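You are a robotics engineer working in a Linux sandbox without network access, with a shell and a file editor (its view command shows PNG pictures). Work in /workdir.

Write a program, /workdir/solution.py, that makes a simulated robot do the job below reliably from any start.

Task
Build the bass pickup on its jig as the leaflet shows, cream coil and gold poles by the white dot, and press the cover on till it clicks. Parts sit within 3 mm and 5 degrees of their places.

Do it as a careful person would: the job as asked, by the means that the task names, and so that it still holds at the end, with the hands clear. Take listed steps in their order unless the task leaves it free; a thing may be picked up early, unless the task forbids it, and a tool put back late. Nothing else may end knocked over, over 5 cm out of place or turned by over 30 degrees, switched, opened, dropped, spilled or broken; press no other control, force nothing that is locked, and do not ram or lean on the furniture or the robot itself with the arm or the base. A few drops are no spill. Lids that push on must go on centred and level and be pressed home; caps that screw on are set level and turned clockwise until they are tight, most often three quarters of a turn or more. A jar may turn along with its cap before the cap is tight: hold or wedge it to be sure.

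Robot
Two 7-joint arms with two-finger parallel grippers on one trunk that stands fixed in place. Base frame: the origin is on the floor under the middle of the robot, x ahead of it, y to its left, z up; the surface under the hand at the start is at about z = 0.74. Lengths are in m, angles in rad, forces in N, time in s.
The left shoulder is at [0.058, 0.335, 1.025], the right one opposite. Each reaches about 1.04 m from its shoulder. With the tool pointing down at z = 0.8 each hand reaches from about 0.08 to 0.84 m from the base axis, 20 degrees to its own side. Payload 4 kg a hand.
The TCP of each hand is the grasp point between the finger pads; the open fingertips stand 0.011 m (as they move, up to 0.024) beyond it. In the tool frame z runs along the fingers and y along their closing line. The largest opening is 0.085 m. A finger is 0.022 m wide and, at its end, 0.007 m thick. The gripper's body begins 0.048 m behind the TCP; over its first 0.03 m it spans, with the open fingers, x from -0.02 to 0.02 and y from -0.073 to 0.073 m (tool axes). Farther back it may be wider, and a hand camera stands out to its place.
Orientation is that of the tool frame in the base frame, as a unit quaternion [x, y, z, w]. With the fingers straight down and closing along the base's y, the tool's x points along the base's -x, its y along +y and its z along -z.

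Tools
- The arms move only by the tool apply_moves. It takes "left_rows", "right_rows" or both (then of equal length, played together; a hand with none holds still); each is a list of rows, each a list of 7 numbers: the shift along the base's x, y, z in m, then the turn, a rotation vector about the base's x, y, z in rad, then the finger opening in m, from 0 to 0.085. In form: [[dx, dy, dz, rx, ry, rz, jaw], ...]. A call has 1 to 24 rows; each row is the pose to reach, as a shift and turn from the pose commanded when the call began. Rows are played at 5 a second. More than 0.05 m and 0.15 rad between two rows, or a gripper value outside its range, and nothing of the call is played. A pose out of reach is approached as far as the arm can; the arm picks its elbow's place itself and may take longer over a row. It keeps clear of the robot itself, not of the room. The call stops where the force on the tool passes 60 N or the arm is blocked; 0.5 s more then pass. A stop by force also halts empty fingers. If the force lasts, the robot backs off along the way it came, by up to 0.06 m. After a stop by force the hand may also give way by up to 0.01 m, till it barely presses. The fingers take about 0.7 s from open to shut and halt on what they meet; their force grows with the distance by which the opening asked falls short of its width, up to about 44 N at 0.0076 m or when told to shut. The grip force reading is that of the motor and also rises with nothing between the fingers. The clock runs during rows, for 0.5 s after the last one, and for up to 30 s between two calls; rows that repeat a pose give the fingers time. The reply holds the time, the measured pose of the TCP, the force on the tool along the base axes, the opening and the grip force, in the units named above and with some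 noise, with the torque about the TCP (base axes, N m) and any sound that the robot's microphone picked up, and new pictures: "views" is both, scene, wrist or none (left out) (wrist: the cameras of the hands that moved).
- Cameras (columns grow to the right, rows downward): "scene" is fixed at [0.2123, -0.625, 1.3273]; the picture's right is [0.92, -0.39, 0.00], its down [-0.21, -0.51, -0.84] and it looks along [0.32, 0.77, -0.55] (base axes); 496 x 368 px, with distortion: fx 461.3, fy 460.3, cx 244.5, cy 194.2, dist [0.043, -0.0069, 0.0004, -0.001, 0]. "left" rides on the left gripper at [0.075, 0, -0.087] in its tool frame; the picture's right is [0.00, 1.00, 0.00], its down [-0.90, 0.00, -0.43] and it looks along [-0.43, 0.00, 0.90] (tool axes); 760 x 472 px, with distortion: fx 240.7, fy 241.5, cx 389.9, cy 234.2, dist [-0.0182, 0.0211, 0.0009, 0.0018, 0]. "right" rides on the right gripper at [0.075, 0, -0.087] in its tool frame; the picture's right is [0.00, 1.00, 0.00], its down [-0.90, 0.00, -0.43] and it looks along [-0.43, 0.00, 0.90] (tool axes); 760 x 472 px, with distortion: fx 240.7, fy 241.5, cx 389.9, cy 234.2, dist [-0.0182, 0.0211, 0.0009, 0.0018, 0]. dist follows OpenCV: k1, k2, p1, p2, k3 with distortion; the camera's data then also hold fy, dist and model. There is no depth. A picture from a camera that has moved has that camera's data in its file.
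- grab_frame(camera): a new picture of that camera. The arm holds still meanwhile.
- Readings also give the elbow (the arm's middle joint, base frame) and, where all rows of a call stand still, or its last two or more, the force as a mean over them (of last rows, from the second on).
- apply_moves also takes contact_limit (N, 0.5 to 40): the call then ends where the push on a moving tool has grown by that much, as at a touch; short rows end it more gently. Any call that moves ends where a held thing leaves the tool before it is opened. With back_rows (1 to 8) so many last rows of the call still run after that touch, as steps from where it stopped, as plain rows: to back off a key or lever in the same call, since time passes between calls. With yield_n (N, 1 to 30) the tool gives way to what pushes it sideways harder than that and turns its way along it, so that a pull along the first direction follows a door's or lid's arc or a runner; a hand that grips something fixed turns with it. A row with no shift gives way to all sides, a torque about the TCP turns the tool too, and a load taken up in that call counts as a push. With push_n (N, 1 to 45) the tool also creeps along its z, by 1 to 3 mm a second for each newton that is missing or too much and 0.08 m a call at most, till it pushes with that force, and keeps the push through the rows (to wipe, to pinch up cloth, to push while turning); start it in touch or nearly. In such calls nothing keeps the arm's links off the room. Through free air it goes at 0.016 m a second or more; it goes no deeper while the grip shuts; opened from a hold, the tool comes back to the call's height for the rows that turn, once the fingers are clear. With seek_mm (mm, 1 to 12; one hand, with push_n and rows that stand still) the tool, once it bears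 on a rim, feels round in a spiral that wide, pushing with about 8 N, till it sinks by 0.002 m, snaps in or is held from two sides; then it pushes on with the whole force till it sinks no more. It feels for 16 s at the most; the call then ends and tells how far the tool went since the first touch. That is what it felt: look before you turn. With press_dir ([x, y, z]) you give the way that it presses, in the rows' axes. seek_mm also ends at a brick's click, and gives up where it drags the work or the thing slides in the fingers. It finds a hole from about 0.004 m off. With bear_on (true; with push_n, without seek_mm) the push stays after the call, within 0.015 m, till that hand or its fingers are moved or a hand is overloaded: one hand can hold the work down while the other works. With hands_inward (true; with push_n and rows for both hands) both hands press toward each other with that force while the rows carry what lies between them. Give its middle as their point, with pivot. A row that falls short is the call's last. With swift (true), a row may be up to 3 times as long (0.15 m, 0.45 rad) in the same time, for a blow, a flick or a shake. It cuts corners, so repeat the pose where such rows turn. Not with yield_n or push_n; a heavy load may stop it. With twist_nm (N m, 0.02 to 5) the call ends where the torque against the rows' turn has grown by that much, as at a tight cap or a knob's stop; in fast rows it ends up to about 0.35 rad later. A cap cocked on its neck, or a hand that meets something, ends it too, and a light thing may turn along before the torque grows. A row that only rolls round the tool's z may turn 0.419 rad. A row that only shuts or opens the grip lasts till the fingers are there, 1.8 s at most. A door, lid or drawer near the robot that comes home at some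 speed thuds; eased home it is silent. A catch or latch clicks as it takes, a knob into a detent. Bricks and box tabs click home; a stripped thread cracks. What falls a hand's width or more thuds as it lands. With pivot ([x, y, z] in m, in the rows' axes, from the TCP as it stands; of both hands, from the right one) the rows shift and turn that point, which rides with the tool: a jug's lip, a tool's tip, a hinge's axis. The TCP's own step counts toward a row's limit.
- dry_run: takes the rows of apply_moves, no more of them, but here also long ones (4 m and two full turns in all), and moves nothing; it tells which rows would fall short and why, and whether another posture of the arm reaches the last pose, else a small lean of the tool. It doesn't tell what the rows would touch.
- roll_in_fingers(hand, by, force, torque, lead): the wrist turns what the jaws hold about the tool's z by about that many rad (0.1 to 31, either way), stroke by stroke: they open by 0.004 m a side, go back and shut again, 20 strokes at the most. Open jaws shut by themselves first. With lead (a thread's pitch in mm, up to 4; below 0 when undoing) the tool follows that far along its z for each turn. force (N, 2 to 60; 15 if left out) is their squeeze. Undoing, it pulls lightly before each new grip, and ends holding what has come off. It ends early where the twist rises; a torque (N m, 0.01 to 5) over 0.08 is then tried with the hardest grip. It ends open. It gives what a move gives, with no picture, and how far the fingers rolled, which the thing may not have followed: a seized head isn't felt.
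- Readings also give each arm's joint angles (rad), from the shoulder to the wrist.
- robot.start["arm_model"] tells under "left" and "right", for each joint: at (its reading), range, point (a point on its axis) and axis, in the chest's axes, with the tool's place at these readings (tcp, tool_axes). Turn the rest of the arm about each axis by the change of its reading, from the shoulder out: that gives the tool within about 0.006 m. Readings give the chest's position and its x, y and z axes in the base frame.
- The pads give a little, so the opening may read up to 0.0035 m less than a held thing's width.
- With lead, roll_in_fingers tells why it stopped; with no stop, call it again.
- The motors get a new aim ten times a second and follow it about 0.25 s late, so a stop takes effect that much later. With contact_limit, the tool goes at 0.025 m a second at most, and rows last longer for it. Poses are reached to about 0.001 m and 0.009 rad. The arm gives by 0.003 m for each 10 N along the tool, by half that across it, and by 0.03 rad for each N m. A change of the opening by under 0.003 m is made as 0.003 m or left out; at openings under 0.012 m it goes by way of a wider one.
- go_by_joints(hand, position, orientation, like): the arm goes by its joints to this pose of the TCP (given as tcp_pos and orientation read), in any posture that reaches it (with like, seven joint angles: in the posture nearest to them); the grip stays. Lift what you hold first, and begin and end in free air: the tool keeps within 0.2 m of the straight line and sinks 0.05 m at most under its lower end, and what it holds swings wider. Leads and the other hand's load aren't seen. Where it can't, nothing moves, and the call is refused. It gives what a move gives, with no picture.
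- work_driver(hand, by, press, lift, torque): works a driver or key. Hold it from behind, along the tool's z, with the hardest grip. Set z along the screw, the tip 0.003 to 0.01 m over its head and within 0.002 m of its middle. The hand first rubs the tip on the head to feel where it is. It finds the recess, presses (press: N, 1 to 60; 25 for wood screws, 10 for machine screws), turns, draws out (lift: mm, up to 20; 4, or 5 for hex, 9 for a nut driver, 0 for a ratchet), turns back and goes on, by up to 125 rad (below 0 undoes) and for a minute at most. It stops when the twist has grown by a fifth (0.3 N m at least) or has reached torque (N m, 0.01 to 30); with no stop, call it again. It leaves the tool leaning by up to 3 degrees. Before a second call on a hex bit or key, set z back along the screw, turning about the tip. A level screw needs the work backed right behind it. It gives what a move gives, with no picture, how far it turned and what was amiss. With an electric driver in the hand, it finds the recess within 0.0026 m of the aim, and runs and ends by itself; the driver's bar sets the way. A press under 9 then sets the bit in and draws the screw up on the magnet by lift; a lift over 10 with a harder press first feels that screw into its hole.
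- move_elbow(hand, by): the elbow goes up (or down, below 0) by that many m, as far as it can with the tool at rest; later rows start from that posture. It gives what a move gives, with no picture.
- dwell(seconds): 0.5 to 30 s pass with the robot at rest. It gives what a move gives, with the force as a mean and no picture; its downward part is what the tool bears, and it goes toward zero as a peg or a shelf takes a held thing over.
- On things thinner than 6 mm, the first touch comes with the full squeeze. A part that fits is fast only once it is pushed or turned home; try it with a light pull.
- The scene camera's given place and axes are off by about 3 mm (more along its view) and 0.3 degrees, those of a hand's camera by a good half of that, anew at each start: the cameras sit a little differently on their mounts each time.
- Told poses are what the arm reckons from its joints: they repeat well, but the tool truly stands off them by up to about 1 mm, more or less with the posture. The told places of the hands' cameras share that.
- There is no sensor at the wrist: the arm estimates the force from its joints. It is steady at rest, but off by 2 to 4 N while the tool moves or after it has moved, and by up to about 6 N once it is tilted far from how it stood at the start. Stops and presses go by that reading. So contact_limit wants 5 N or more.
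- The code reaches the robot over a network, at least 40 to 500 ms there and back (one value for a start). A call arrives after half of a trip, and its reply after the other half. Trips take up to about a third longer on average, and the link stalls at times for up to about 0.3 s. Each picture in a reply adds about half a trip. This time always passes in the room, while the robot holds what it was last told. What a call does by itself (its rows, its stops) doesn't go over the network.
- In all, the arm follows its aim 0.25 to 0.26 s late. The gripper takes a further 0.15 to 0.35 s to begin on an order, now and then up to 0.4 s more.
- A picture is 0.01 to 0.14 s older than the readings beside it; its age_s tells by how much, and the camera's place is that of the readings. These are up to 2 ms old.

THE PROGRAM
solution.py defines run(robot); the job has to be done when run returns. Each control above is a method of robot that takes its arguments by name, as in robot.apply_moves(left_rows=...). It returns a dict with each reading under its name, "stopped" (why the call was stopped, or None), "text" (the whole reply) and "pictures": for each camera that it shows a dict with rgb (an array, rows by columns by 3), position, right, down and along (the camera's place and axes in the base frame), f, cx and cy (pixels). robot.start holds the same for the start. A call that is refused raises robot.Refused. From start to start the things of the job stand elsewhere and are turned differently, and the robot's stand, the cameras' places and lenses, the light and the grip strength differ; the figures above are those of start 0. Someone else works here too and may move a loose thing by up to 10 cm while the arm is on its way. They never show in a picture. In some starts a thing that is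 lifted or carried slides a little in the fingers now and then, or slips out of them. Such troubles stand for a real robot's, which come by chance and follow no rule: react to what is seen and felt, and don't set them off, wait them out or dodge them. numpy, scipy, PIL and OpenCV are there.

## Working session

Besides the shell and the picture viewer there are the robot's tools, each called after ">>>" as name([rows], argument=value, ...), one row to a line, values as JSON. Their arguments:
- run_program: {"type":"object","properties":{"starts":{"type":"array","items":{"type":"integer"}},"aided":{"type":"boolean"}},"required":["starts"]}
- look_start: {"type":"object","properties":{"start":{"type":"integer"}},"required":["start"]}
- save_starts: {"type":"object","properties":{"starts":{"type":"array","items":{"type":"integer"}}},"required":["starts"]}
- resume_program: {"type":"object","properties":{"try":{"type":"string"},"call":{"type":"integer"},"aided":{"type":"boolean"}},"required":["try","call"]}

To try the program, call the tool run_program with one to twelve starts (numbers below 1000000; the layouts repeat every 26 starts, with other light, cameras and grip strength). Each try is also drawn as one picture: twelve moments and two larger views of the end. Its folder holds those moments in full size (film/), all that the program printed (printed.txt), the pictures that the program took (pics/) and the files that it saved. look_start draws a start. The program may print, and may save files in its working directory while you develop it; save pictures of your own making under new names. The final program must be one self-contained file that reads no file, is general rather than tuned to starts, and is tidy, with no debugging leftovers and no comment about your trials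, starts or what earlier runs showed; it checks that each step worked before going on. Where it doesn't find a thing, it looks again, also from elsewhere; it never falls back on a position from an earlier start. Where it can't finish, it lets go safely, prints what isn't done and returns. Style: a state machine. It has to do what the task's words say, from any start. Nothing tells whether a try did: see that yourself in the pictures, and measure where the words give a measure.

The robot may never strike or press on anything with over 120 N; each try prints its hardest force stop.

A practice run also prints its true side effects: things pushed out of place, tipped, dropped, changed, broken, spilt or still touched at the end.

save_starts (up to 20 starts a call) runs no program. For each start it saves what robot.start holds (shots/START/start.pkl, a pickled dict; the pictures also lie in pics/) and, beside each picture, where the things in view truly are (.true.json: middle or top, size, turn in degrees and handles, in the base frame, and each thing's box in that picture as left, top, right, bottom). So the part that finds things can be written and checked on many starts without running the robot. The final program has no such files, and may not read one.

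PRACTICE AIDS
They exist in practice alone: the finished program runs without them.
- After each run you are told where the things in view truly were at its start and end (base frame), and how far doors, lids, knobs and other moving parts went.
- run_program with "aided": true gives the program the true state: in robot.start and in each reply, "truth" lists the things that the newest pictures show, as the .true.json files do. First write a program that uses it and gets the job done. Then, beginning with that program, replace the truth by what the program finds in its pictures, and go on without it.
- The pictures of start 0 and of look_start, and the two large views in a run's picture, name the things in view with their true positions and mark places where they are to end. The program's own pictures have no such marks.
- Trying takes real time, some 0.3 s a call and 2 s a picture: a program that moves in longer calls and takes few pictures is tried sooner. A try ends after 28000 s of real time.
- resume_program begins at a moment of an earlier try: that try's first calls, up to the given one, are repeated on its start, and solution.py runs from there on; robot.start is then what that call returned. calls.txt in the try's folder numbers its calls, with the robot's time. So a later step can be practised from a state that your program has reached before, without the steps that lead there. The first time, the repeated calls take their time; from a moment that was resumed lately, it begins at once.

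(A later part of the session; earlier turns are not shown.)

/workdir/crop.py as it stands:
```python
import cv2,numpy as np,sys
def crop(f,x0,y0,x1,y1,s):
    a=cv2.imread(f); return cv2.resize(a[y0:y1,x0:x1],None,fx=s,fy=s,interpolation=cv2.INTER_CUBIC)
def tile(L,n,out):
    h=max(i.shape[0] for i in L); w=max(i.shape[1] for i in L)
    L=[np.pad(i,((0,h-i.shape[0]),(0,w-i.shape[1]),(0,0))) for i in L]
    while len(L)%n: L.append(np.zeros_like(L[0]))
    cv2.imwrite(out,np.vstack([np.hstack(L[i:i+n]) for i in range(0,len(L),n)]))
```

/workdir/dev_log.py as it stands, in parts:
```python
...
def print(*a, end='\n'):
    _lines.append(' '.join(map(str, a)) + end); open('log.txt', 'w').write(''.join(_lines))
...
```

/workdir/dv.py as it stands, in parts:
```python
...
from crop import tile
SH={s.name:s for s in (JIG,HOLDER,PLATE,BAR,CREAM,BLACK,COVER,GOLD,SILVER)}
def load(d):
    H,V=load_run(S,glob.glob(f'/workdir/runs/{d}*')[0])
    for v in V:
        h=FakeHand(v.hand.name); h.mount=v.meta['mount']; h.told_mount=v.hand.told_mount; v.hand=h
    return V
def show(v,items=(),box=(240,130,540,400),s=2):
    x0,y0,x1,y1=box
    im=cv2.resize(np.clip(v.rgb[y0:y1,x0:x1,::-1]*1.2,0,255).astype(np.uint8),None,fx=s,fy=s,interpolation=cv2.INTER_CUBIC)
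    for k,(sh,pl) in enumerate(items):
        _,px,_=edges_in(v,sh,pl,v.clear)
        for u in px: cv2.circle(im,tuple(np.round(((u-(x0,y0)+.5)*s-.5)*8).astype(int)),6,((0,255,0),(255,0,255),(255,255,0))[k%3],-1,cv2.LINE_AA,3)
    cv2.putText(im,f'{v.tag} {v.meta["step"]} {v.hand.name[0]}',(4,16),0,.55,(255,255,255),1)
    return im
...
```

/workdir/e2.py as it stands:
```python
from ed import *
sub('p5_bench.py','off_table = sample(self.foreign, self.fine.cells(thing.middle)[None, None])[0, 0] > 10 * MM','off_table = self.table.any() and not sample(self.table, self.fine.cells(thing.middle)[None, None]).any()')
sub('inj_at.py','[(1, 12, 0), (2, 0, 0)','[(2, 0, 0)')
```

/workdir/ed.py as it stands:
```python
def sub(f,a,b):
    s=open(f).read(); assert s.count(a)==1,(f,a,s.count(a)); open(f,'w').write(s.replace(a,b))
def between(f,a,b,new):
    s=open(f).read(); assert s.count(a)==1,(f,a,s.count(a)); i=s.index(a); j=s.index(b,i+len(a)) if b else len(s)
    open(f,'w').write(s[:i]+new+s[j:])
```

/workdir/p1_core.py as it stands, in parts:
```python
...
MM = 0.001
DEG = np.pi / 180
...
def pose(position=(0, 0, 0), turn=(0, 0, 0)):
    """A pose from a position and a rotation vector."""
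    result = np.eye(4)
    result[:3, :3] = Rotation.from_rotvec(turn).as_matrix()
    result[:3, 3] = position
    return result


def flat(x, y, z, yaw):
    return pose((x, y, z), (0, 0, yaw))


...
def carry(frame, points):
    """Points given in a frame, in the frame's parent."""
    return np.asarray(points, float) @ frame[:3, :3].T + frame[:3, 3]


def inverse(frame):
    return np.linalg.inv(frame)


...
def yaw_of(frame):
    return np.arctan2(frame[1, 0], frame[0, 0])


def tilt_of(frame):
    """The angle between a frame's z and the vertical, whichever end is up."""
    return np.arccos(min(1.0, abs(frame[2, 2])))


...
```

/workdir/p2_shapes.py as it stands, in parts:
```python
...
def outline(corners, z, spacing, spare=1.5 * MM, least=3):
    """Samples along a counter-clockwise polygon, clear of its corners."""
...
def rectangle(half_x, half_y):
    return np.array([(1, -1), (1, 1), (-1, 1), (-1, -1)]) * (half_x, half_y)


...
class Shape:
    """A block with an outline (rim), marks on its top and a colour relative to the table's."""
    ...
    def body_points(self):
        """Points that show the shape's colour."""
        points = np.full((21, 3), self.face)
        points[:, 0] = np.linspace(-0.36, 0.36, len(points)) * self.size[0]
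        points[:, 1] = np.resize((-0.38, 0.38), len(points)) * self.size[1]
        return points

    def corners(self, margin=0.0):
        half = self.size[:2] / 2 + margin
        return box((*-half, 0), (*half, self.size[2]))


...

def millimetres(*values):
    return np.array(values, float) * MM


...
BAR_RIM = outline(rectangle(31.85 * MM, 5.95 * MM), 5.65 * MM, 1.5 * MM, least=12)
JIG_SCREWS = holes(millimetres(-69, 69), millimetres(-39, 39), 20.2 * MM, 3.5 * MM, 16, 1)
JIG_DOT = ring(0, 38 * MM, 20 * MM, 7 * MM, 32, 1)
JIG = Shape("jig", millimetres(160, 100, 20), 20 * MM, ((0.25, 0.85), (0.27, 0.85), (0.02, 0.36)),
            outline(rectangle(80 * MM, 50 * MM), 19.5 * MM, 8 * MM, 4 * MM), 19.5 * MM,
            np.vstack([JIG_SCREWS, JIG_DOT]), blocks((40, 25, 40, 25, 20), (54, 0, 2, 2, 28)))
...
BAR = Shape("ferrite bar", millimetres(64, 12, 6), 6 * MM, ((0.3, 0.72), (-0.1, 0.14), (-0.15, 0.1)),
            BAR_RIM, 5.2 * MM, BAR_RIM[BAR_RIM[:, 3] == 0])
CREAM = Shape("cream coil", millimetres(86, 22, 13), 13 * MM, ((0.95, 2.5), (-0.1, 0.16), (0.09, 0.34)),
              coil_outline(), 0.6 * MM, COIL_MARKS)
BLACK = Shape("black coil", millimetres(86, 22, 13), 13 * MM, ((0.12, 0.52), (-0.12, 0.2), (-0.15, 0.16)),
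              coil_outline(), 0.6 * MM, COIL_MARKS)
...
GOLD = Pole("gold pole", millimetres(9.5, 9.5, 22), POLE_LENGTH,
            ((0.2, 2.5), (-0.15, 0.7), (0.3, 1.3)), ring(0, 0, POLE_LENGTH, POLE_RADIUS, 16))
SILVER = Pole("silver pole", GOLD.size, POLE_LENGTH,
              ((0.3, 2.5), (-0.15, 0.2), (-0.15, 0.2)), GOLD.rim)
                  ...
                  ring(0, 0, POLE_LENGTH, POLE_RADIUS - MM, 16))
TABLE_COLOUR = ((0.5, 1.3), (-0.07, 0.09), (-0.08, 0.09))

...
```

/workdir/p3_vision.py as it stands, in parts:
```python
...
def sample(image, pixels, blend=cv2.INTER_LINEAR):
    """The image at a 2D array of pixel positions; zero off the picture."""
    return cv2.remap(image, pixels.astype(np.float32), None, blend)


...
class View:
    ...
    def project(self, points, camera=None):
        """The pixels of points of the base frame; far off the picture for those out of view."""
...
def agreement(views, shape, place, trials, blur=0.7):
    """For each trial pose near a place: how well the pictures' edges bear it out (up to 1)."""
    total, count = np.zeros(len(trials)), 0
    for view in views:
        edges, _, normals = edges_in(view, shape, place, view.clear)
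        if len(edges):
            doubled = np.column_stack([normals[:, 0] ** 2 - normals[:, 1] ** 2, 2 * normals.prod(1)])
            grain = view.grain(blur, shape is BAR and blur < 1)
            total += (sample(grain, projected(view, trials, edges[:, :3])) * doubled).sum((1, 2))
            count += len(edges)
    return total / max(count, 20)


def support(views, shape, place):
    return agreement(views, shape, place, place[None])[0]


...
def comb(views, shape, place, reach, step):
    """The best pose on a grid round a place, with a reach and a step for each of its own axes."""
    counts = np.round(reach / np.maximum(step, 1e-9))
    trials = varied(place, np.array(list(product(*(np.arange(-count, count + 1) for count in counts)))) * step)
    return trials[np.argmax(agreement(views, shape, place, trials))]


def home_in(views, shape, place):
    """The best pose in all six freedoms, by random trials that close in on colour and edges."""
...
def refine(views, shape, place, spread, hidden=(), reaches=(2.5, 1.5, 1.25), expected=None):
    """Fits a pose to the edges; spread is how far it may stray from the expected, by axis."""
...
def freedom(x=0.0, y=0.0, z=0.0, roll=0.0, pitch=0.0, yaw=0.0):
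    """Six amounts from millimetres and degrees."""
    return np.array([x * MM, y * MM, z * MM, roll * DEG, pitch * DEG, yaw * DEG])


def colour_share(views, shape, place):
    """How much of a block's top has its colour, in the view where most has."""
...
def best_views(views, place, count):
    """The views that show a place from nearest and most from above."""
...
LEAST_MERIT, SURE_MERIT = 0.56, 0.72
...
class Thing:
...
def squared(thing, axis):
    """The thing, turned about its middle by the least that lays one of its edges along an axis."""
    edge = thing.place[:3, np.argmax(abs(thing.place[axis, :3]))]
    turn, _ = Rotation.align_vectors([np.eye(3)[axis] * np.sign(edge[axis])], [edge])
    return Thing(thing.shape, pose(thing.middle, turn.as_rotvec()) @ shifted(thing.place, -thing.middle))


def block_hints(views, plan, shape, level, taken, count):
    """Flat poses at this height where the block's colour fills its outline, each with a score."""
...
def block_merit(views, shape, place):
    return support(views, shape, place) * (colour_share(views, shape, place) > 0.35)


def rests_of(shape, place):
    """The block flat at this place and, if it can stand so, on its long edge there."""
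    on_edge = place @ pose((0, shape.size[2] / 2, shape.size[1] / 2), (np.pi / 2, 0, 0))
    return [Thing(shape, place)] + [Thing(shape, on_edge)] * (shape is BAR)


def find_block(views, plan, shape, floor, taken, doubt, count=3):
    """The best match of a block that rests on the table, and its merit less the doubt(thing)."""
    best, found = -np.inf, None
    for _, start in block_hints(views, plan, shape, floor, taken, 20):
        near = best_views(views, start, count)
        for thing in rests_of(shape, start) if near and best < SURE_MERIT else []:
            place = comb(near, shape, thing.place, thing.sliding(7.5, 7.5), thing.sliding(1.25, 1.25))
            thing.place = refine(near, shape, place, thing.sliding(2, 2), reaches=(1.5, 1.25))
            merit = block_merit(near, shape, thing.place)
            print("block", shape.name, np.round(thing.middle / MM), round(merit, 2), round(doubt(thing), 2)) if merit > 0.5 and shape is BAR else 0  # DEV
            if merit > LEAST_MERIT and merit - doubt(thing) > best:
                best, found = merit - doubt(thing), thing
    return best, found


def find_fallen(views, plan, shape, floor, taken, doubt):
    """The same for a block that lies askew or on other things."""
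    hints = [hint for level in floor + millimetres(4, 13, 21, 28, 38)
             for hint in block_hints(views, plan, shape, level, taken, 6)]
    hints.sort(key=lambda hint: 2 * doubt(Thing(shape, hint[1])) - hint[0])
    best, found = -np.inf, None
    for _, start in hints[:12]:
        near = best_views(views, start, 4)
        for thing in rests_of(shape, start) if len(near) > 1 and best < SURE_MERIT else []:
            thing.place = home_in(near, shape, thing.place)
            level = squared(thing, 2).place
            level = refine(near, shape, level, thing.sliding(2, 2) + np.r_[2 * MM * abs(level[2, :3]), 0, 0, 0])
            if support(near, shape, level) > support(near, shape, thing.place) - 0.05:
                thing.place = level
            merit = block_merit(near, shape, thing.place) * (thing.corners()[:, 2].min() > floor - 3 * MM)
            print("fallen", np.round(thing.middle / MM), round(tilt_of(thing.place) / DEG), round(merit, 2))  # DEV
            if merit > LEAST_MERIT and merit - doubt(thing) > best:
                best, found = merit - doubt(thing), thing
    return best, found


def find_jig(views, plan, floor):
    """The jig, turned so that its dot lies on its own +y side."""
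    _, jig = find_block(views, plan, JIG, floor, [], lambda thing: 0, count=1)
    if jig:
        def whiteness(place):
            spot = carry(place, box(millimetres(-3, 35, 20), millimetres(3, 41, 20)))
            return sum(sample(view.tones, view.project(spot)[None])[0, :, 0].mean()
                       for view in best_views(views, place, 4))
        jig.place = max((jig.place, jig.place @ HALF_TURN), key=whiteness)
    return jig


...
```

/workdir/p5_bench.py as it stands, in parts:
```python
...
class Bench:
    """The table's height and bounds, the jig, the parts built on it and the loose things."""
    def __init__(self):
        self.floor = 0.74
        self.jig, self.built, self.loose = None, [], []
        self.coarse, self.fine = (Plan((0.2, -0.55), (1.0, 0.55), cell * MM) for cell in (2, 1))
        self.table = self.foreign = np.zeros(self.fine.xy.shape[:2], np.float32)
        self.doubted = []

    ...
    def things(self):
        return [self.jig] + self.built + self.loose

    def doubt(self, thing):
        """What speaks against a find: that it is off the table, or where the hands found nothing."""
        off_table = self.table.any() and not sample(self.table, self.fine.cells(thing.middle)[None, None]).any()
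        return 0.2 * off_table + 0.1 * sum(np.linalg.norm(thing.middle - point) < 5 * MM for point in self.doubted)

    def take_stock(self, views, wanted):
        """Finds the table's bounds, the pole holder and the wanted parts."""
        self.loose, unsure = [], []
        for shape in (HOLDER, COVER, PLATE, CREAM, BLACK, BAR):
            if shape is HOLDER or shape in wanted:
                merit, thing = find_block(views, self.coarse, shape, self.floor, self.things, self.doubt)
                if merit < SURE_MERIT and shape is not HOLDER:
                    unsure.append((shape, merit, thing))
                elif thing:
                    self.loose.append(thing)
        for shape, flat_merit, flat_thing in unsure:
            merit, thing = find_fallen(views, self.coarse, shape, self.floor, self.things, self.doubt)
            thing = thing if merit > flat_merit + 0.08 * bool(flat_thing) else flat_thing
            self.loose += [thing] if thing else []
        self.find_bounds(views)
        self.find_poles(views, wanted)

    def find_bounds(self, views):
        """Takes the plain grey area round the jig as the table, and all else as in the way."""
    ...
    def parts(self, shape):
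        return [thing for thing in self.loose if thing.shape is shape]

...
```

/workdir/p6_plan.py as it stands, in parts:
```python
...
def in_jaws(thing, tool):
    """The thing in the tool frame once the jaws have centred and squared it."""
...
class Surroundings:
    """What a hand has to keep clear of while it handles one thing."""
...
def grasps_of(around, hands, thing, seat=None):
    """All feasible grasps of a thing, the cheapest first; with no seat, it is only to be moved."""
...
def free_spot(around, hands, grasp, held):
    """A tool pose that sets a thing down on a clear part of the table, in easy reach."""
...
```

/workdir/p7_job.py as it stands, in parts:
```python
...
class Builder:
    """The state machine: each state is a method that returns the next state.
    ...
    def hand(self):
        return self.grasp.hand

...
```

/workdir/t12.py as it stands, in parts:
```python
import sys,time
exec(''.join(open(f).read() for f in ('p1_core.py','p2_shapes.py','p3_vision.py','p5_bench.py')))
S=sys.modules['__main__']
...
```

View /workdir/v/a.png

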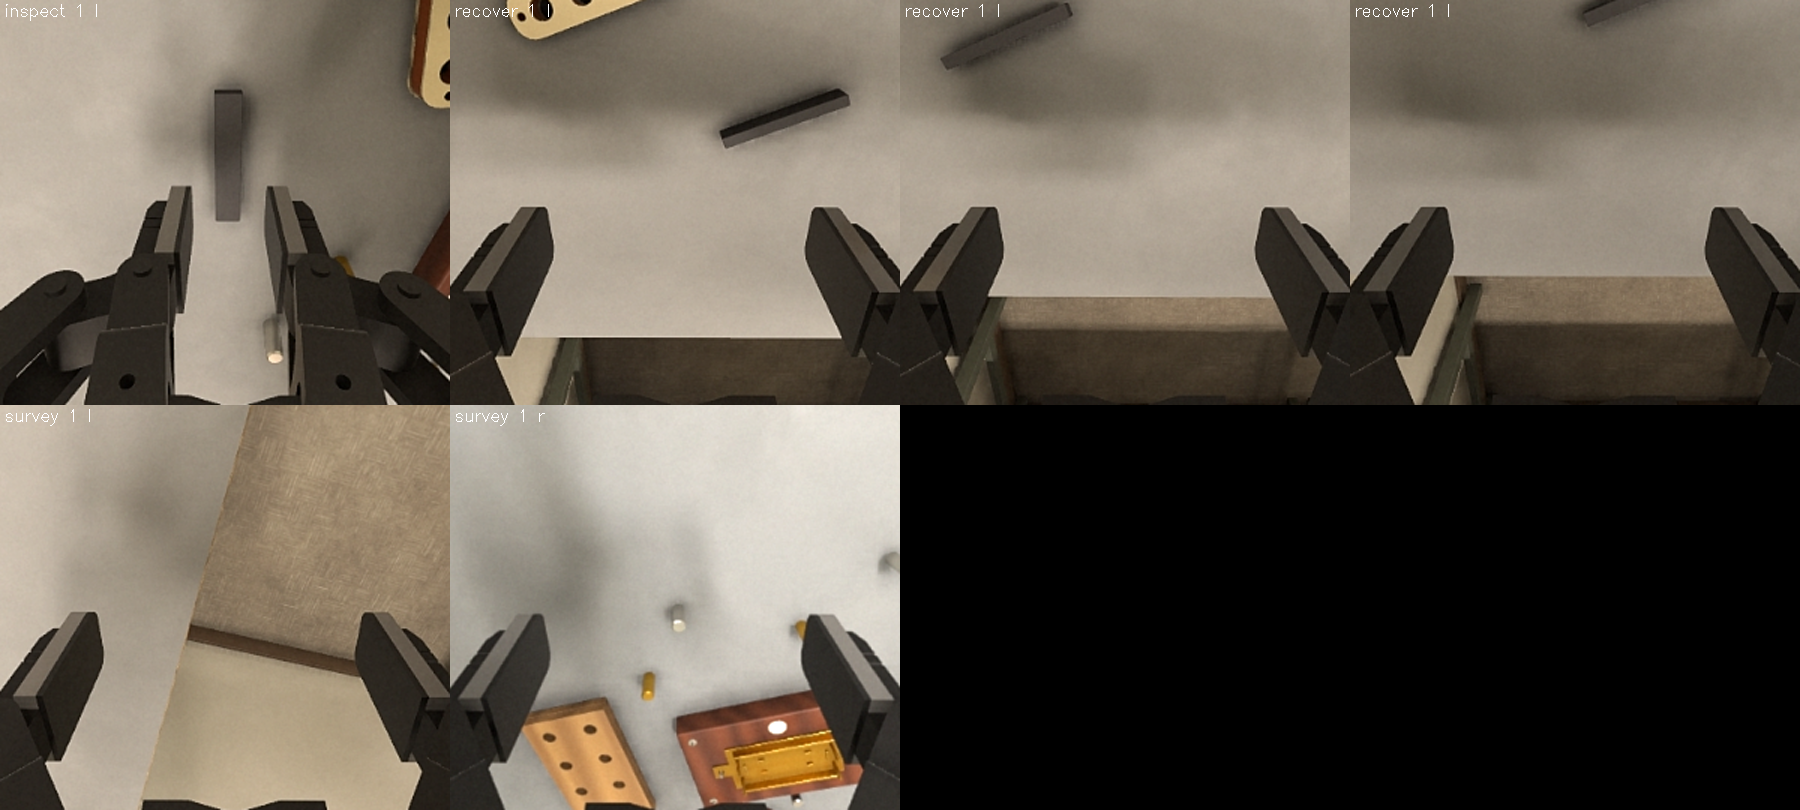

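```bash
cd /workdir; python - <<'E'
import pickle,numpy as np,glob
np.set_printoptions(suppress=True,linewidth=200,precision=2)
for d in sorted(glob.glob('shots/10??')):
    s=pickle.load(open(d+'/start.pkl','rb'))
    for k in ('left','right'):
        j=np.array(s[k+'_joint angles'])
        if j[1]<0 or j[6]<0 or j[5]<0 or abs(j[0])>1: print(d[6:],k,j)
E
cat > t29.py <<'E'
from dv import *
import pickle
d=sys.argv[1]; V=load(d); i=int(sys.argv[2]); m=V[i].meta
st=pickle.load(open('shots/0/start.pkl','rb'))
class R: start=st
B=Builder(R); b=B.bench; b.floor=m['floor']; b.jig=Thing(JIG,m['jig'][1]); b.built=[Thing(SH[a],p) for a,p in m['built']]; b.loose=[Thing(SH[a],p) for a,p in m['loose']]
b.find_bounds([v for v in V[:i] if v.tag in('prepare','survey')][-12:])
th=b.parts(SH[sys.argv[3]])[0]; print(th.middle,tilt_of(th.place)/DEG)
ar=Surroundings(b,th); G=grasps_of(ar,B.hands,th); print(len(G),[(g.width,round(g.cost,1)) for g in G[:12]])
for g in G[:3]:
    h=in_jaws(th,g.tool); print(np.round(h.place,3)); print(free_spot(ar,B.hands,g,h))
E
python t29.py 022_start50 70 "ferrite bar"
```

```text
1001 left [ 0.65  0.57  1.26  1.59 -0.55  1.39 -2.48]
1002 right [ 0.57  0.61  0.99  1.44 -0.51  1.36 -2.71]
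1003 left [ 0.51  0.49  0.84  1.51 -0.37  1.3  -2.77]
1011 right [ 0.35  0.39  0.84  1.64 -0.31  1.24 -2.59]
1013 left [ 0.62  0.56  1.1   1.55 -0.51  1.34 -2.61]
[0.64079811 0.12499933 0.7461    ] 89.99999999967513
3436 [(np.float64(0.006), np.float64(9.5)), (np.float64(0.006), np.float64(9.6)), (np.float64(0.006), np.float64(9.8)), (np.float64(0.006), np.float64(9.8)), (np.float64(0.006), np.float64(9.9)), (np.float64(0.006), np.float64(9.9)), (np.float64(0.006), np.float64(10.3)), (np.float64(0.006), np.float64(10.4)), (np.float64(0.006), np.float64(10.4)), (np.float64(0.006), np.float64(10.5)), (np.float64(0.006), np.float64(10.6)), (np.float64(0.006), np.float64(10.6))]
[[-1.    -0.    -0.     0.   ]
 [ 0.     0.    -1.     0.003]
 [ 0.    -1.     0.     0.021]
 [ 0.     0.     0.     1.   ]]
None
[[ 1.    -0.    -0.    -0.   ]
 [-0.     0.     1.    -0.003]
 [-0.    -1.     0.     0.021]
 [ 0.     0.     0.     1.   ]]
None
[[-1.    -0.    -0.    -0.003]
 [ 0.     0.    -1.     0.003]
 [ 0.    -1.     0.     0.021]
 [ 0.     0.     0.     1.   ]]
None
```

```bash
cd /workdir; cat > t30.py <<'E'
from dv import *
V=load('022_start50')
th=[t for t in V[40].meta['loose'] if t[0]=='ferrite bar'][0]; ho=[t for t in V[40].meta['loose'] if t[0]=='pole holder'][0]
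print(inverse(ho[1])@th[1])
near=best_views(V[25:40],th[1],3)
ims=[]
def at(v,p,items,s=3):
    u=v.project(p).astype(int); x0=int(np.clip(u[0]-75,0,610)); y0=int(np.clip(u[1]-60,0,352)); return show(v,items,(x0,y0,x0+150,y0+120),s)
for v in near+[V[40]]: ims.append(at(v,th[1][:3,3],[(BAR,th[1])]))
tr=[t for t in V[70].meta['loose'] if t[0]=='ferrite bar'][0][1]
near=best_views(V[25:40],tr,4); print([V.index(v) for v in near],[round(support([v],BAR,tr),2) for v in near],[round(colour_share([v],BAR,tr),2) for v in near])
for v in near: ims.append(at(v,tr[:3,3],[(BAR,tr)]))
tile(ims,4,'v/a.png')
b=Bench(); b.floor=V[40].meta['floor']
for s,h in block_hints(V[25:40],b.coarse,BAR,b.floor,[Thing(SH[a],p) for a,p in V[40].meta['loose']+[V[40].meta['jig']] if a in('pole holder','jig','cover','cream coil','black coil')],30): print(round(s,2),np.round(h[:2,3]*1e3),round(yaw_of(h)/DEG))
print(yaw_of(tr)/DEG)
E
python t30.py
```

```text
[[ 9.99718218e-01 -3.78332795e-12 -2.37378468e-02  3.45715417e-02]
 [-2.37378468e-02  6.93970908e-12 -9.99718218e-01 -3.66077387e-02]
 [ 3.94699562e-12  1.00000000e+00  6.84794553e-12  6.00000013e-03]
 [ 0.00000000e+00  0.00000000e+00  0.00000000e+00  1.00000000e+00]]
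[27, 26, 34, 25] [np.float64(0.5), np.float64(0.42), np.float64(0.4), np.float64(0.74)] [np.float64(0.63), np.float64(0.73), np.float64(0.48), np.float64(0.21)]
0.47 [ 866. -280.] 0
0.47 [ 562. -478.] 105
0.45 [ 566. -520.] 82
0.42 [642. 124.] 22
0.41 [ 794. -400.] 158
0.41 [ 812. -408.] 165
0.41 [828.  42.] 90
0.39 [828.  86.] 90
0.39 [724.  82.] 22
0.39 [772. -92.] 37
0.38 [ 758. -378.] 150
0.36 [ 764. -240.] 0
0.35 [ 970. -308.] 82
0.35 [ 656. -154.] 0
0.33 [580. -24.] 90
0.32 [ 664. -272.] 0
0.32 [ 570. -414.] 75
0.32 [ 948. -282.] 0
0.31 [730.  44.] 15
0.29 [582. -82.] 90
0.28 [ 944. -322.] 158
0.27 [ 580. -108.] 90
0.27 [ 542. -222.] 90
0.27 [698. -46.] 90
0.25 [ 688. -366.] 0
0.25 [ 826. -188.] 90
0.25 [698. -24.] 90
0.25 [ 728. -178.] 97
0.25 [ 764. -136.] 0
0.24 [828. -96.] 90
21.54574134806949
```

View /workdir/v/a.png

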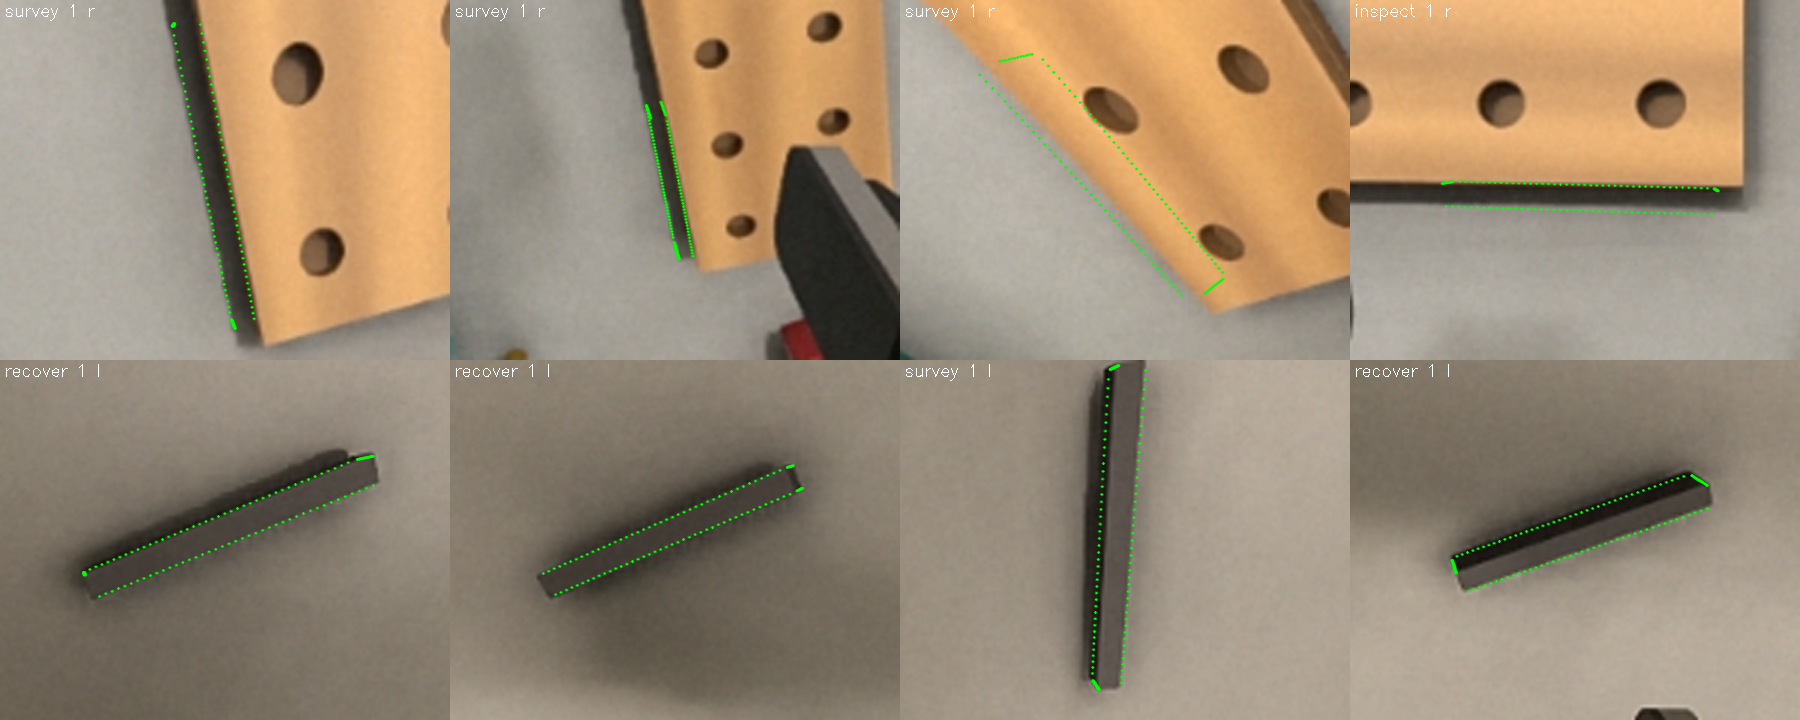

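```bash
cd /workdir
cat ed.py; cat > t31.py <<'E'
from dv import *
for d,idx in (('022_start27',range(38,60)),('021_start20',range(55,73))):
    V=load(d)
    c={'022_start27':(.659,.089,.789),'021_start20':(.603,-.001,.788)}[d]
    for v in best_views([V[i] for i in idx],pose(np.array(c)-(0,0,.015)),6):
        pts=np.array(c)+np.array([(x,y,0) for x in np.linspace(-.012,.012,25) for y in np.linspace(-.03,.03,13)])
        t=sample(v.tones,v.project(pts)[None])[0]
        t=t[(t[:,1]>.5)&(t[:,2]>.2)]
        if len(t): print(d,V.index(v),len(t),np.round(np.percentile(t,(10,50,90),axis=0).T,2).tolist())
E
python t31.py; python dv.py 021_start20 55:61 1.5
```

```text
def sub(f,a,b):
    s=open(f).read(); assert s.count(a)==1,(f,a,s.count(a)); open(f,'w').write(s.replace(a,b))
def between(f,a,b,new):
    s=open(f).read(); assert s.count(a)==1,(f,a,s.count(a)); i=s.index(a); j=s.index(b,i+len(a)) if b else len(s)
    open(f,'w').write(s[:i]+new+s[j:])
022_start27 42 105 [[0.58, 0.69, 1.06], [0.58, 0.75, 0.82], [0.29, 0.4, 0.42]]
022_start27 40 140 [[0.44, 0.82, 1.08], [0.54, 0.69, 0.81], [0.26, 0.39, 0.42]]
022_start27 50 133 [[0.6, 0.78, 1.21], [0.57, 0.72, 0.81], [0.31, 0.39, 0.41]]
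022_start27 38 145 [[0.34, 0.63, 0.81], [0.58, 0.77, 0.85], [0.28, 0.4, 0.45]]
022_start27 41 158 [[0.28, 0.54, 0.61], [0.67, 0.82, 0.86], [0.33, 0.42, 0.46]]
022_start27 39 162 [[0.18, 0.53, 0.6], [0.64, 0.83, 0.86], [0.31, 0.43, 0.45]]
021_start20 59 131 [[0.1, 0.67, 0.73], [0.58, 0.82, 0.86], [0.28, 0.41, 0.44]]
021_start20 57 127 [[0.11, 0.54, 0.6], [0.6, 0.81, 1.01], [0.27, 0.4, 0.45]]
021_start20 55 130 [[0.12, 0.54, 0.6], [0.59, 0.8, 1.05], [0.26, 0.39, 0.46]]
021_start20 58 142 [[0.3, 0.65, 0.89], [0.61, 0.79, 0.9], [0.32, 0.43, 0.52]]
021_start20 56 142 [[0.3, 0.66, 0.88], [0.63, 0.8, 0.89], [0.34, 0.43, 0.52]]
021_start20 64 69 [[0.46, 0.85, 1.02], [0.52, 0.59, 0.74], [0.2, 0.37, 0.43]]
```

View /workdir/v/a.png

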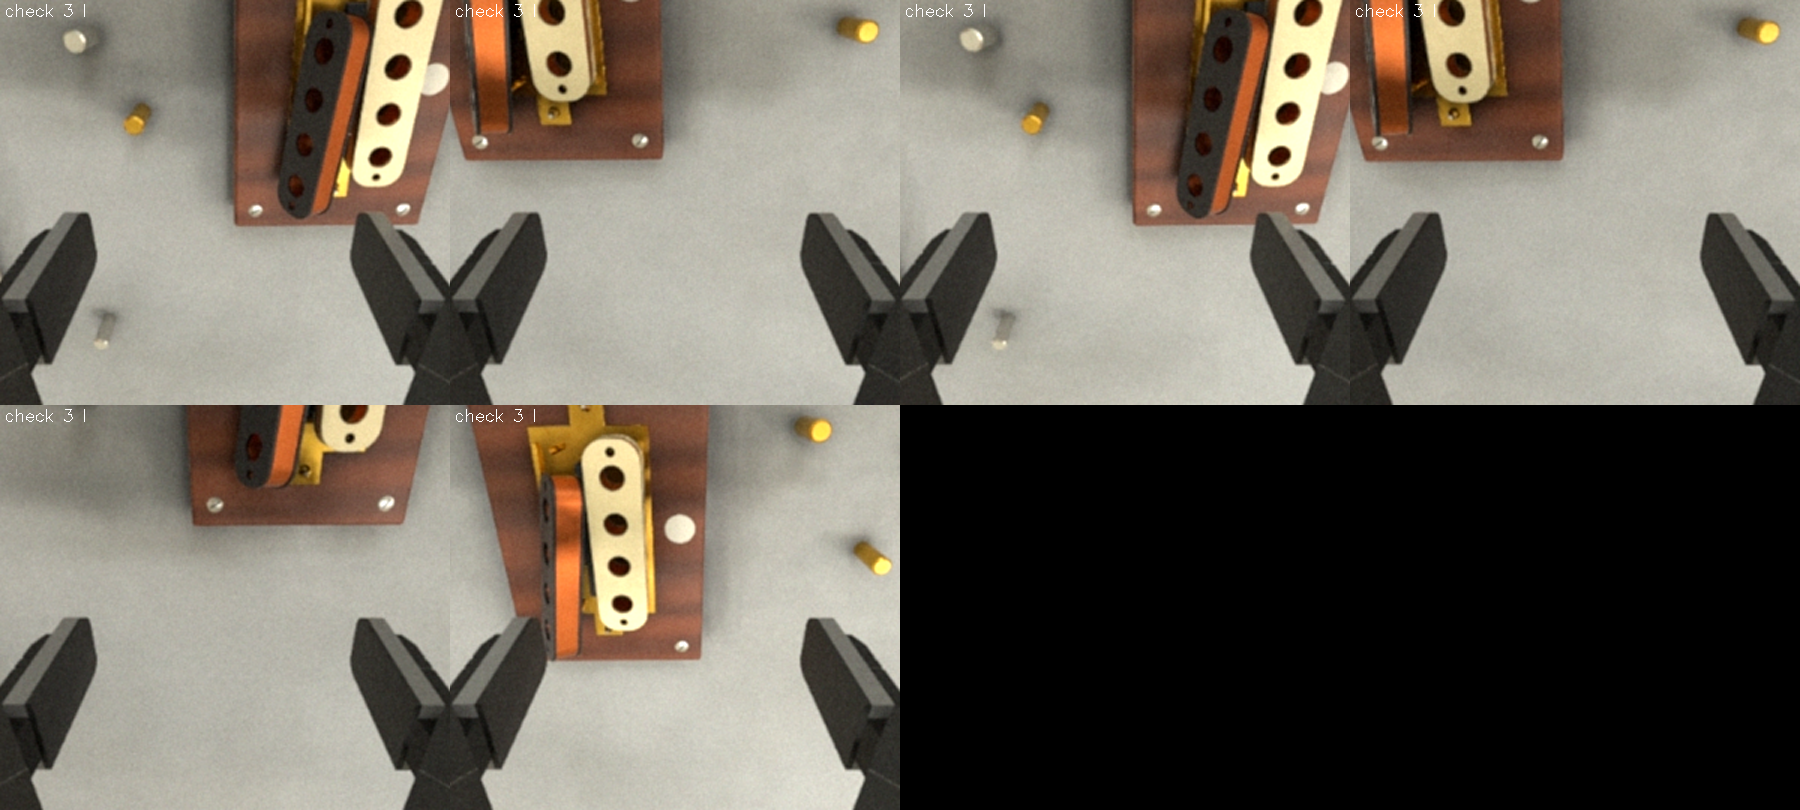

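```bash
cd /workdir; mkdir -p bak/022; cp p?_*.py bak/022/; python - <<'E'
from ed import *
f='p2_shapes.py'
sub(f,'''def millimetres(*values):''','''class CoilOnEdge(Shape):
    def edges(self, eye):
        """Both flanges' rims where they face the eye, and all of a flange whose face shows."""
        rim, marks = (stood_up(rows) for rows in (self.rim, self.marks))
        facing = ((eye - rim[:, :3]) * rim[:, 6:9]).sum(1) > 0.03
        across = np.eye(10)[1]
        rows = [rim[facing] + y * across for y in millimetres(-6.5, -5.3, 5.3, 6.5)]
        if abs(eye[1]) > 0.3 * np.linalg.norm(eye):
            rows.append(np.vstack([rim[~facing], marks]) + np.sign(eye[1]) * 6.5 * MM * across)
        return np.vstack(rows)


def stood_up(rows):
    """Edge samples of a coil's face, laid into the middle plane of a coil that stands on its edge."""
    rows = rows[:, [0, 2, 1, 3, 5, 4, 6, 8, 7, 9]]
    rows[:, 1], rows[:, 2] = 0, rows[:, 2] + 11 * MM
    return rows


def millimetres(*values):''')
sub(f,'''JIG_SCREWS =''','''BAR_EDGE_RIM = outline(rectangle(31.85 * MM, 2.85 * MM), 11.75 * MM, 1.5 * MM, MM, least=12)
COPPER = ((0.25, 1.4), (0.55, 1.05), (0.3, 0.58))
JIG_SCREWS =''')
sub(f,'''TABLE_COLOUR =''','''ON_EDGE = {coil: CoilOnEdge(coil.name + " on its edge", millimetres(86, 13, 22), 21 * MM, COPPER,
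                            coil.rim, 0.0, coil.marks) for coil in (CREAM, BLACK)}
ON_EDGE[BAR] = Shape("ferrite bar on its edge", millimetres(64, 6, 12), 12 * MM, BAR.colour,
                     BAR_EDGE_RIM, 11.4 * MM, BAR_EDGE_RIM[BAR_EDGE_RIM[:, 3] == 0])
LAID_FLAT = {on_edge: shape for shape, on_edge in ON_EDGE.items()}
BARS = (BAR, ON_EDGE[BAR])
TABLE_COLOUR =''')
f='p3_vision.py'
sub(f,"shape is BAR and blur < 1","shape in BARS and blur < 1")
between(f,'def rests_of(shape, place):','def find_jig(','''def find_block(views, plan, shape, floor, taken, doubt, count=3):
    """The best match of a block that rests on the table, and its merit less the doubt(thing)."""
    best, found = -np.inf, None
    for _, place in block_hints(views, plan, shape, floor, taken, 20):
        near = best_views(views, place, count)
        if near and best < SURE_MERIT:
            place = comb(near, shape, place, freedom(7.5, 7.5, yaw=7.5), freedom(1.25, 1.25, yaw=1.25))
            thing = Thing(shape, refine(near, shape, place, freedom(2, 2, yaw=2), reaches=(1.5, 1.25)))
            merit = block_merit(near, shape, thing.place)
            print("block", shape.name, np.round(thing.middle / MM), round(merit, 2), round(doubt(thing), 2)) if merit > 0.5 and (shape in BARS or shape in LAID_FLAT) else 0  # DEV
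            if merit > LEAST_MERIT and merit - doubt(thing) > best:
                best, found = merit - doubt(thing), thing
    return best, found


def find_fallen(views, plan, shape, floor, taken, doubt):
    """The same for a block that lies askew or on other things."""
    hints = [hint for level in floor + millimetres(4, 13, 21, 28, 38)
             for hint in block_hints(views, plan, shape, level, taken, 6)]
    hints.sort(key=lambda hint: 2 * doubt(Thing(shape, hint[1])) - hint[0])
    best, found = -np.inf, None
    for _, place in hints[:12]:
        near = best_views(views, place, 4)
        if len(near) > 1 and best < SURE_MERIT:
            thing = Thing(shape, home_in(near, shape, place))
            level = refine(near, shape, squared(thing, 2).place, freedom(2, 2, 2, yaw=2))
            if tilt_of(thing.place) < 30 * DEG and support(near, shape, level) > support(near, shape, thing.place) - 0.05:
                thing.place = level
            merit = block_merit(near, shape, thing.place) * (thing.corners()[:, 2].min() > floor - 3 * MM)
            print("fallen", shape.name, np.round(thing.middle / MM), round(tilt_of(thing.place) / DEG), round(merit, 2)) if merit > 0.45 else 0  # DEV
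            if merit > LEAST_MERIT and merit - doubt(thing) > best:
                best, found = merit - doubt(thing), thing
    return best, found


''')
f='p5_bench.py'
between(f,'        for shape, flat_merit, flat_thing in unsure:','        self.find_bounds(views)','''        for shape, best, thing in unsure:
            searches = [(find_fallen, shape, 0.08)]
            if shape in ON_EDGE:
                searches = [(find_block, ON_EDGE[shape], 0), *searches, (find_fallen, ON_EDGE[shape], 0.08)]
            for find, look, handicap in searches:
                if best < SURE_MERIT:
                    merit, other = find(views, self.coarse, look, self.floor, self.things, self.doubt)
                    if merit - handicap > best:
                        best, thing = merit - handicap, other
            self.loose += [thing] if thing else []
''')
sub(f,"return [thing for thing in self.loose if thing.shape is shape]","return [thing for thing in self.loose if shape in (thing.shape, LAID_FLAT.get(thing.shape))]")
sub('dv.py',"COVER,GOLD,SILVER)}","COVER,GOLD,SILVER,*LAID_FLAT)}")
E
cat t25.py; cat t28.py
```

```text
from dv import *
# stock at each survey of a run, against the truth
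d=sys.argv[1]; V=load(d); last={w.hand.name:w.hand for w in V}
for v in V: v.hand=last[v.hand.name]
ends=[i for i in range(len(V)) if V[i].tag=='survey' and (i+1==len(V) or V[i+1].tag!='survey')] if len(sys.argv)<3 else eval('['+sys.argv[2]+']')
b=Bench()
for e in ends:
    m=V[e].meta; s=e-11
    while V[s-1].tag in('recover','check') and e-s<15: s-=1
    b.floor=m['floor']; b.jig=Thing(JIG,m['jig'][1]); b.built=[Thing(SH[a],p) for a,p in m['built']]
    if not b.foreign.any(): b.loose=[Thing(SH[a],p) for a,p in m['loose']]; b.find_bounds(V[:12])
    t=time.time(); b.take_stock(V[s:e+1],[x.shape for x in STEPS[len(b.built):]])
    T={}
    for v in V[s:e+1]:
        for x in v.meta['truth'] or []: T[(x['name'],tuple(np.round(x.get('centre',(0,0,0)),2)))]=x
    bad=[]
    for th in b.loose:
        key={'base plate':'plate'}.get(th.shape.name,th.shape.name)
        err=min([np.linalg.norm(x['centre']-th.middle) for x in T.values() if key in x['name'] and 'centre' in x] or [9])
        if err>2*MM or tilt_of(th.place)>.02: bad.append(f'{th.shape.name}{np.round(th.middle*1e3)}/{tilt_of(th.place)/DEG:.0f} e{err*1e3:.1f}')
    print(e,len(b.loose),14-len(b.built)-len(b.loose),bad,round(time.time()-t))
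from dv import *
# bar: inspect merit, in-hand fit, seated fit
for d in sorted(glob.glob('runs/'+sys.argv[1])):
    V=load(d[5:]); print(d[5:],end=' ')
    chk=[v for v in V if v.tag=='check' and v.meta['step']==1][-2:]
    for v in V:
        m=v.meta
        if m['step']!=1: continue
        if v.tag=='inspect' and m['thing'][0]==BAR.name:
            th=Thing(BAR,m['thing'][1]); p=comb([v],BAR,th.place,th.sliding(3,0),th.sliding(.5,0)); p=refine([v],BAR,p,th.sliding(2,3)); print('insp',round(support([v],BAR,p),2),end=' ')
        if v.tag=='align' and v.width>.01: print(held_pose(v,Thing(BAR,m['held'][1])) is not None,end=' ')
    b=V[-1].meta['built']
    if len(b)>1: seated_offset(chk,BAR,b[1][1])
    else: print()
```

```bash
cd /workdir; sed -i 's/key={.base plate.:.plate.}.get(th.shape.name,th.shape.name)/key={"base plate":"plate"}.get(th.shape.name,th.shape.name).replace(" on its edge","")/; s/if err>2\*MM or tilt_of(th.place)>.02:/if (err>2*MM and T) or th.shape in LAID_FLAT or tilt_of(th.place)>.02:/' t25.py
(python t25.py 022_start50 39,55,67,79,91,103 2>&1 | cut -c1-200 > v/o1.txt; python t25.py 021_start20 72 | cut -c1-200 >> v/o1.txt) & (python t25.py 022_start27 55,67,79 2>&1 | cut -c1-200 > v/o2.txt;  python t25.py 020_start20 2>&1 | grep -v ^fallen| cut -c1-200 >> v/o2.txt); wait; cat v/o1.txt; echo; cat v/o2.txt
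```

```text
block ferrite bar on its edge [641. 125. 746.] 0.61 0.0
block ferrite bar on its edge [ 584. -269.  746.] 0.55 0.0
39 13 0 ['ferrite bar on its edge[641. 125. 746.]/0 e9000.0'] 20
block ferrite bar [643. 124. 743.] 0.52 0.0
block ferrite bar on its edge [641. 125. 746.] 0.76 0.0
55 13 0 ['ferrite bar on its edge[641. 125. 746.]/0 e9000.0'] 11
block ferrite bar on its edge [641. 125. 746.] 0.66 0.0
fallen ferrite bar on its edge [ 645. -150.  761.] 45 0.52
fallen ferrite bar on its edge [ 644. -150.  761.] 44 0.52
67 12 1 ['ferrite bar on its edge[641. 125. 746.]/0 e9000.0'] 57
block ferrite bar [642. 125. 743.] 0.56 0.0
fallen cover [ 766. -189.  750.] 0 0.91
fallen cover [ 766. -189.  750.] 0 0.91
fallen cover [ 765. -189.  751.] 0 0.9
fallen cover [ 766. -189.  750.] 0 0.91
block ferrite bar on its edge [641. 125. 746.] 0.82 0.0
79 13 0 ['ferrite bar on its edge[641. 125. 746.]/0 e9000.0'] 17
block ferrite bar on its edge [641. 125. 746.] 0.81 0.0
91 13 0 ['ferrite bar on its edge[641. 125. 746.]/0 e9000.0'] 9
fallen ferrite bar [285. 291. 755.] 0 0.46
fallen ferrite bar [285. 291. 755.] 0 0.46
fallen ferrite bar [285. 291. 755.] 0 0.46
fallen ferrite bar on its edge [ 647. -150.  762.] 43 0.56
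fallen ferrite bar on its edge [ 644. -153.  775.] 12 0.56
fallen ferrite bar on its edge [285. 293. 752.] 0 0.46
103 12 1 ['ferrite bar on its edge[ 647. -150.  762.]/43 e9000.0'] 182
fallen black coil on its edge [603.  -1. 776.] 33 0.82
72 11 0 ['black coil on its edge[603.  -1. 776.]/33 e1.6'] 18

fallen black coil on its edge [655.  90. 778.] 17 0.53
fallen black coil on its edge [659.  89. 779.] 8 0.8
55 11 0 ['black coil on its edge[659.  89. 779.]/8 e9000.0'] 19
fallen cover [ 773. -159.  751.] 0 0.97
fallen black coil on its edge [666.  88. 759.] 13 0.55
fallen black coil on its edge [667.  88. 759.] 13 0.56
fallen black coil on its edge [657.  89. 777.] 0 0.47
fallen black coil on its edge [667.  88. 758.] 12 0.56
67 11 0 ['black coil on its edge[667.  88. 758.]/12 e9000.0'] 19
fallen black coil on its edge [655.  90. 781.] 0 0.62
fallen black coil on its edge [655.  90. 781.] 0 0.62
fallen black coil on its edge [655.  90. 781.] 0 0.62
fallen black coil on its edge [655.  90. 781.] 0 0.62
79 11 0 ['black coil on its edge[655.  90. 781.]/0 e9000.0'] 17
```

```bash
cd /workdir; cat > t30.py <<'E'
from dv import *
V=load('022_start50'); last={w.hand.name:w.hand for w in V}
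for v in V: v.hand=last[v.hand.name]
ims=[]
def at(v,p,items,s=3):
    u=v.project(p).astype(int); x0=int(np.clip(u[0]-50,0,660)); y0=int(np.clip(u[1]-50,0,372)); return show(v,items,(x0,y0,x0+100,y0+100),s)
E=ON_EDGE[BAR]; b=Bench(); b.floor=V[40].meta['floor']
tr=flat(.641,.125,b.floor,21.5*DEG)
taken=[Thing(SH[a],p) for a,p in V[40].meta['loose']+[V[40].meta['jig']] if a in('pole holder','jig','cover','cream coil','black coil')]
for e in (55,67,79,91,103,115):
    W=V[e-11:e+1]
    near=best_views(W,tr,3); p=refine(near,E,tr,freedom(1,1,yaw=1)); print([V.index(v) for v in near],[round(support([v],E,p),2) for v in near],[round(colour_share([v],E,p),2) for v in near],
      [(i,round(s,2)) for i,(s,h) in enumerate(block_hints(W,b.coarse,E,b.floor,taken,40)) if np.linalg.norm(h[:2,3]-tr[:2,3])<.012],
      [np.round(np.median(sample(v.tones,v.project(carry(p,E.body_points()))[None])[0],0),2).tolist() for v in near])
    for v in near: ims.append(at(v,tr[:3,3],[(E,p)]))
tile(ims,6,'v/a.png')
E
python t30.py | sed 's/np.float64//g; s/np.float32//g'
```

```text
[50, 52, 46] [(0.65), (0.6), (1.01)] [(0.94), (1.0), (0.66)] [(0, (0.69))] [[0.5600000023841858, 0.009999999776482582, -0.019999999552965164], [0.5199999809265137, 0.019999999552965164, 0.009999999776482582], [0.699999988079071, 0.009999999776482582, -0.019999999552965164]]
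[62, 61, 59] [(0.59), (0.79), (0.61)] [(0.92), (1.0), (1.0)] [(10, (0.41))] [[0.3700000047683716, 0.03999999910593033, 0.019999999552965164], [0.5699999928474426, 0.009999999776482582, -0.019999999552965164], [0.5099999904632568, 0.019999999552965164, -0.009999999776482582]]
[72, 74, 70] [(0.89), (0.85), (0.73)] [(1.0), (1.0), (0.84)] [(0, (0.71))] [[0.550000011920929, 0.019999999552965164, -0.019999999552965164], [0.5099999904632568, 0.019999999552965164, -0.009999999776482582], [0.6600000262260437, 0.009999999776482582, -0.0]]
[86, 88, 82] [(0.71), (0.72), (0.99)] [(0.99), (1.0), (0.65)] [(0, (0.71))] [[0.5600000023841858, 0.019999999552965164, -0.019999999552965164], [0.5199999809265137, 0.019999999552965164, 0.0], [0.6899999976158142, 0.009999999776482582, -0.019999999552965164]]
[98, 97, 95] [(0.61), (0.73), (0.63)] [(0.86), (1.0), (1.0)] [(20, (0.35))] [[0.3400000035762787, 0.029999999329447746, 0.029999999329447746], [0.5799999833106995, 0.009999999776482582, -0.019999999552965164], [0.49000000953674316, 0.019999999552965164, -0.009999999776482582]]
[108, 110, 106] [(0.83), (0.69), (0.64)] [(1.0), (0.79), (0.71)] [(0, (0.67))] [[0.550000011920929, 0.009999999776482582, -0.019999999552965164], [0.550000011920929, 0.009999999776482582, -0.009999999776482582], [0.6800000071525574, 0.009999999776482582, -0.009999999776482582]]
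```

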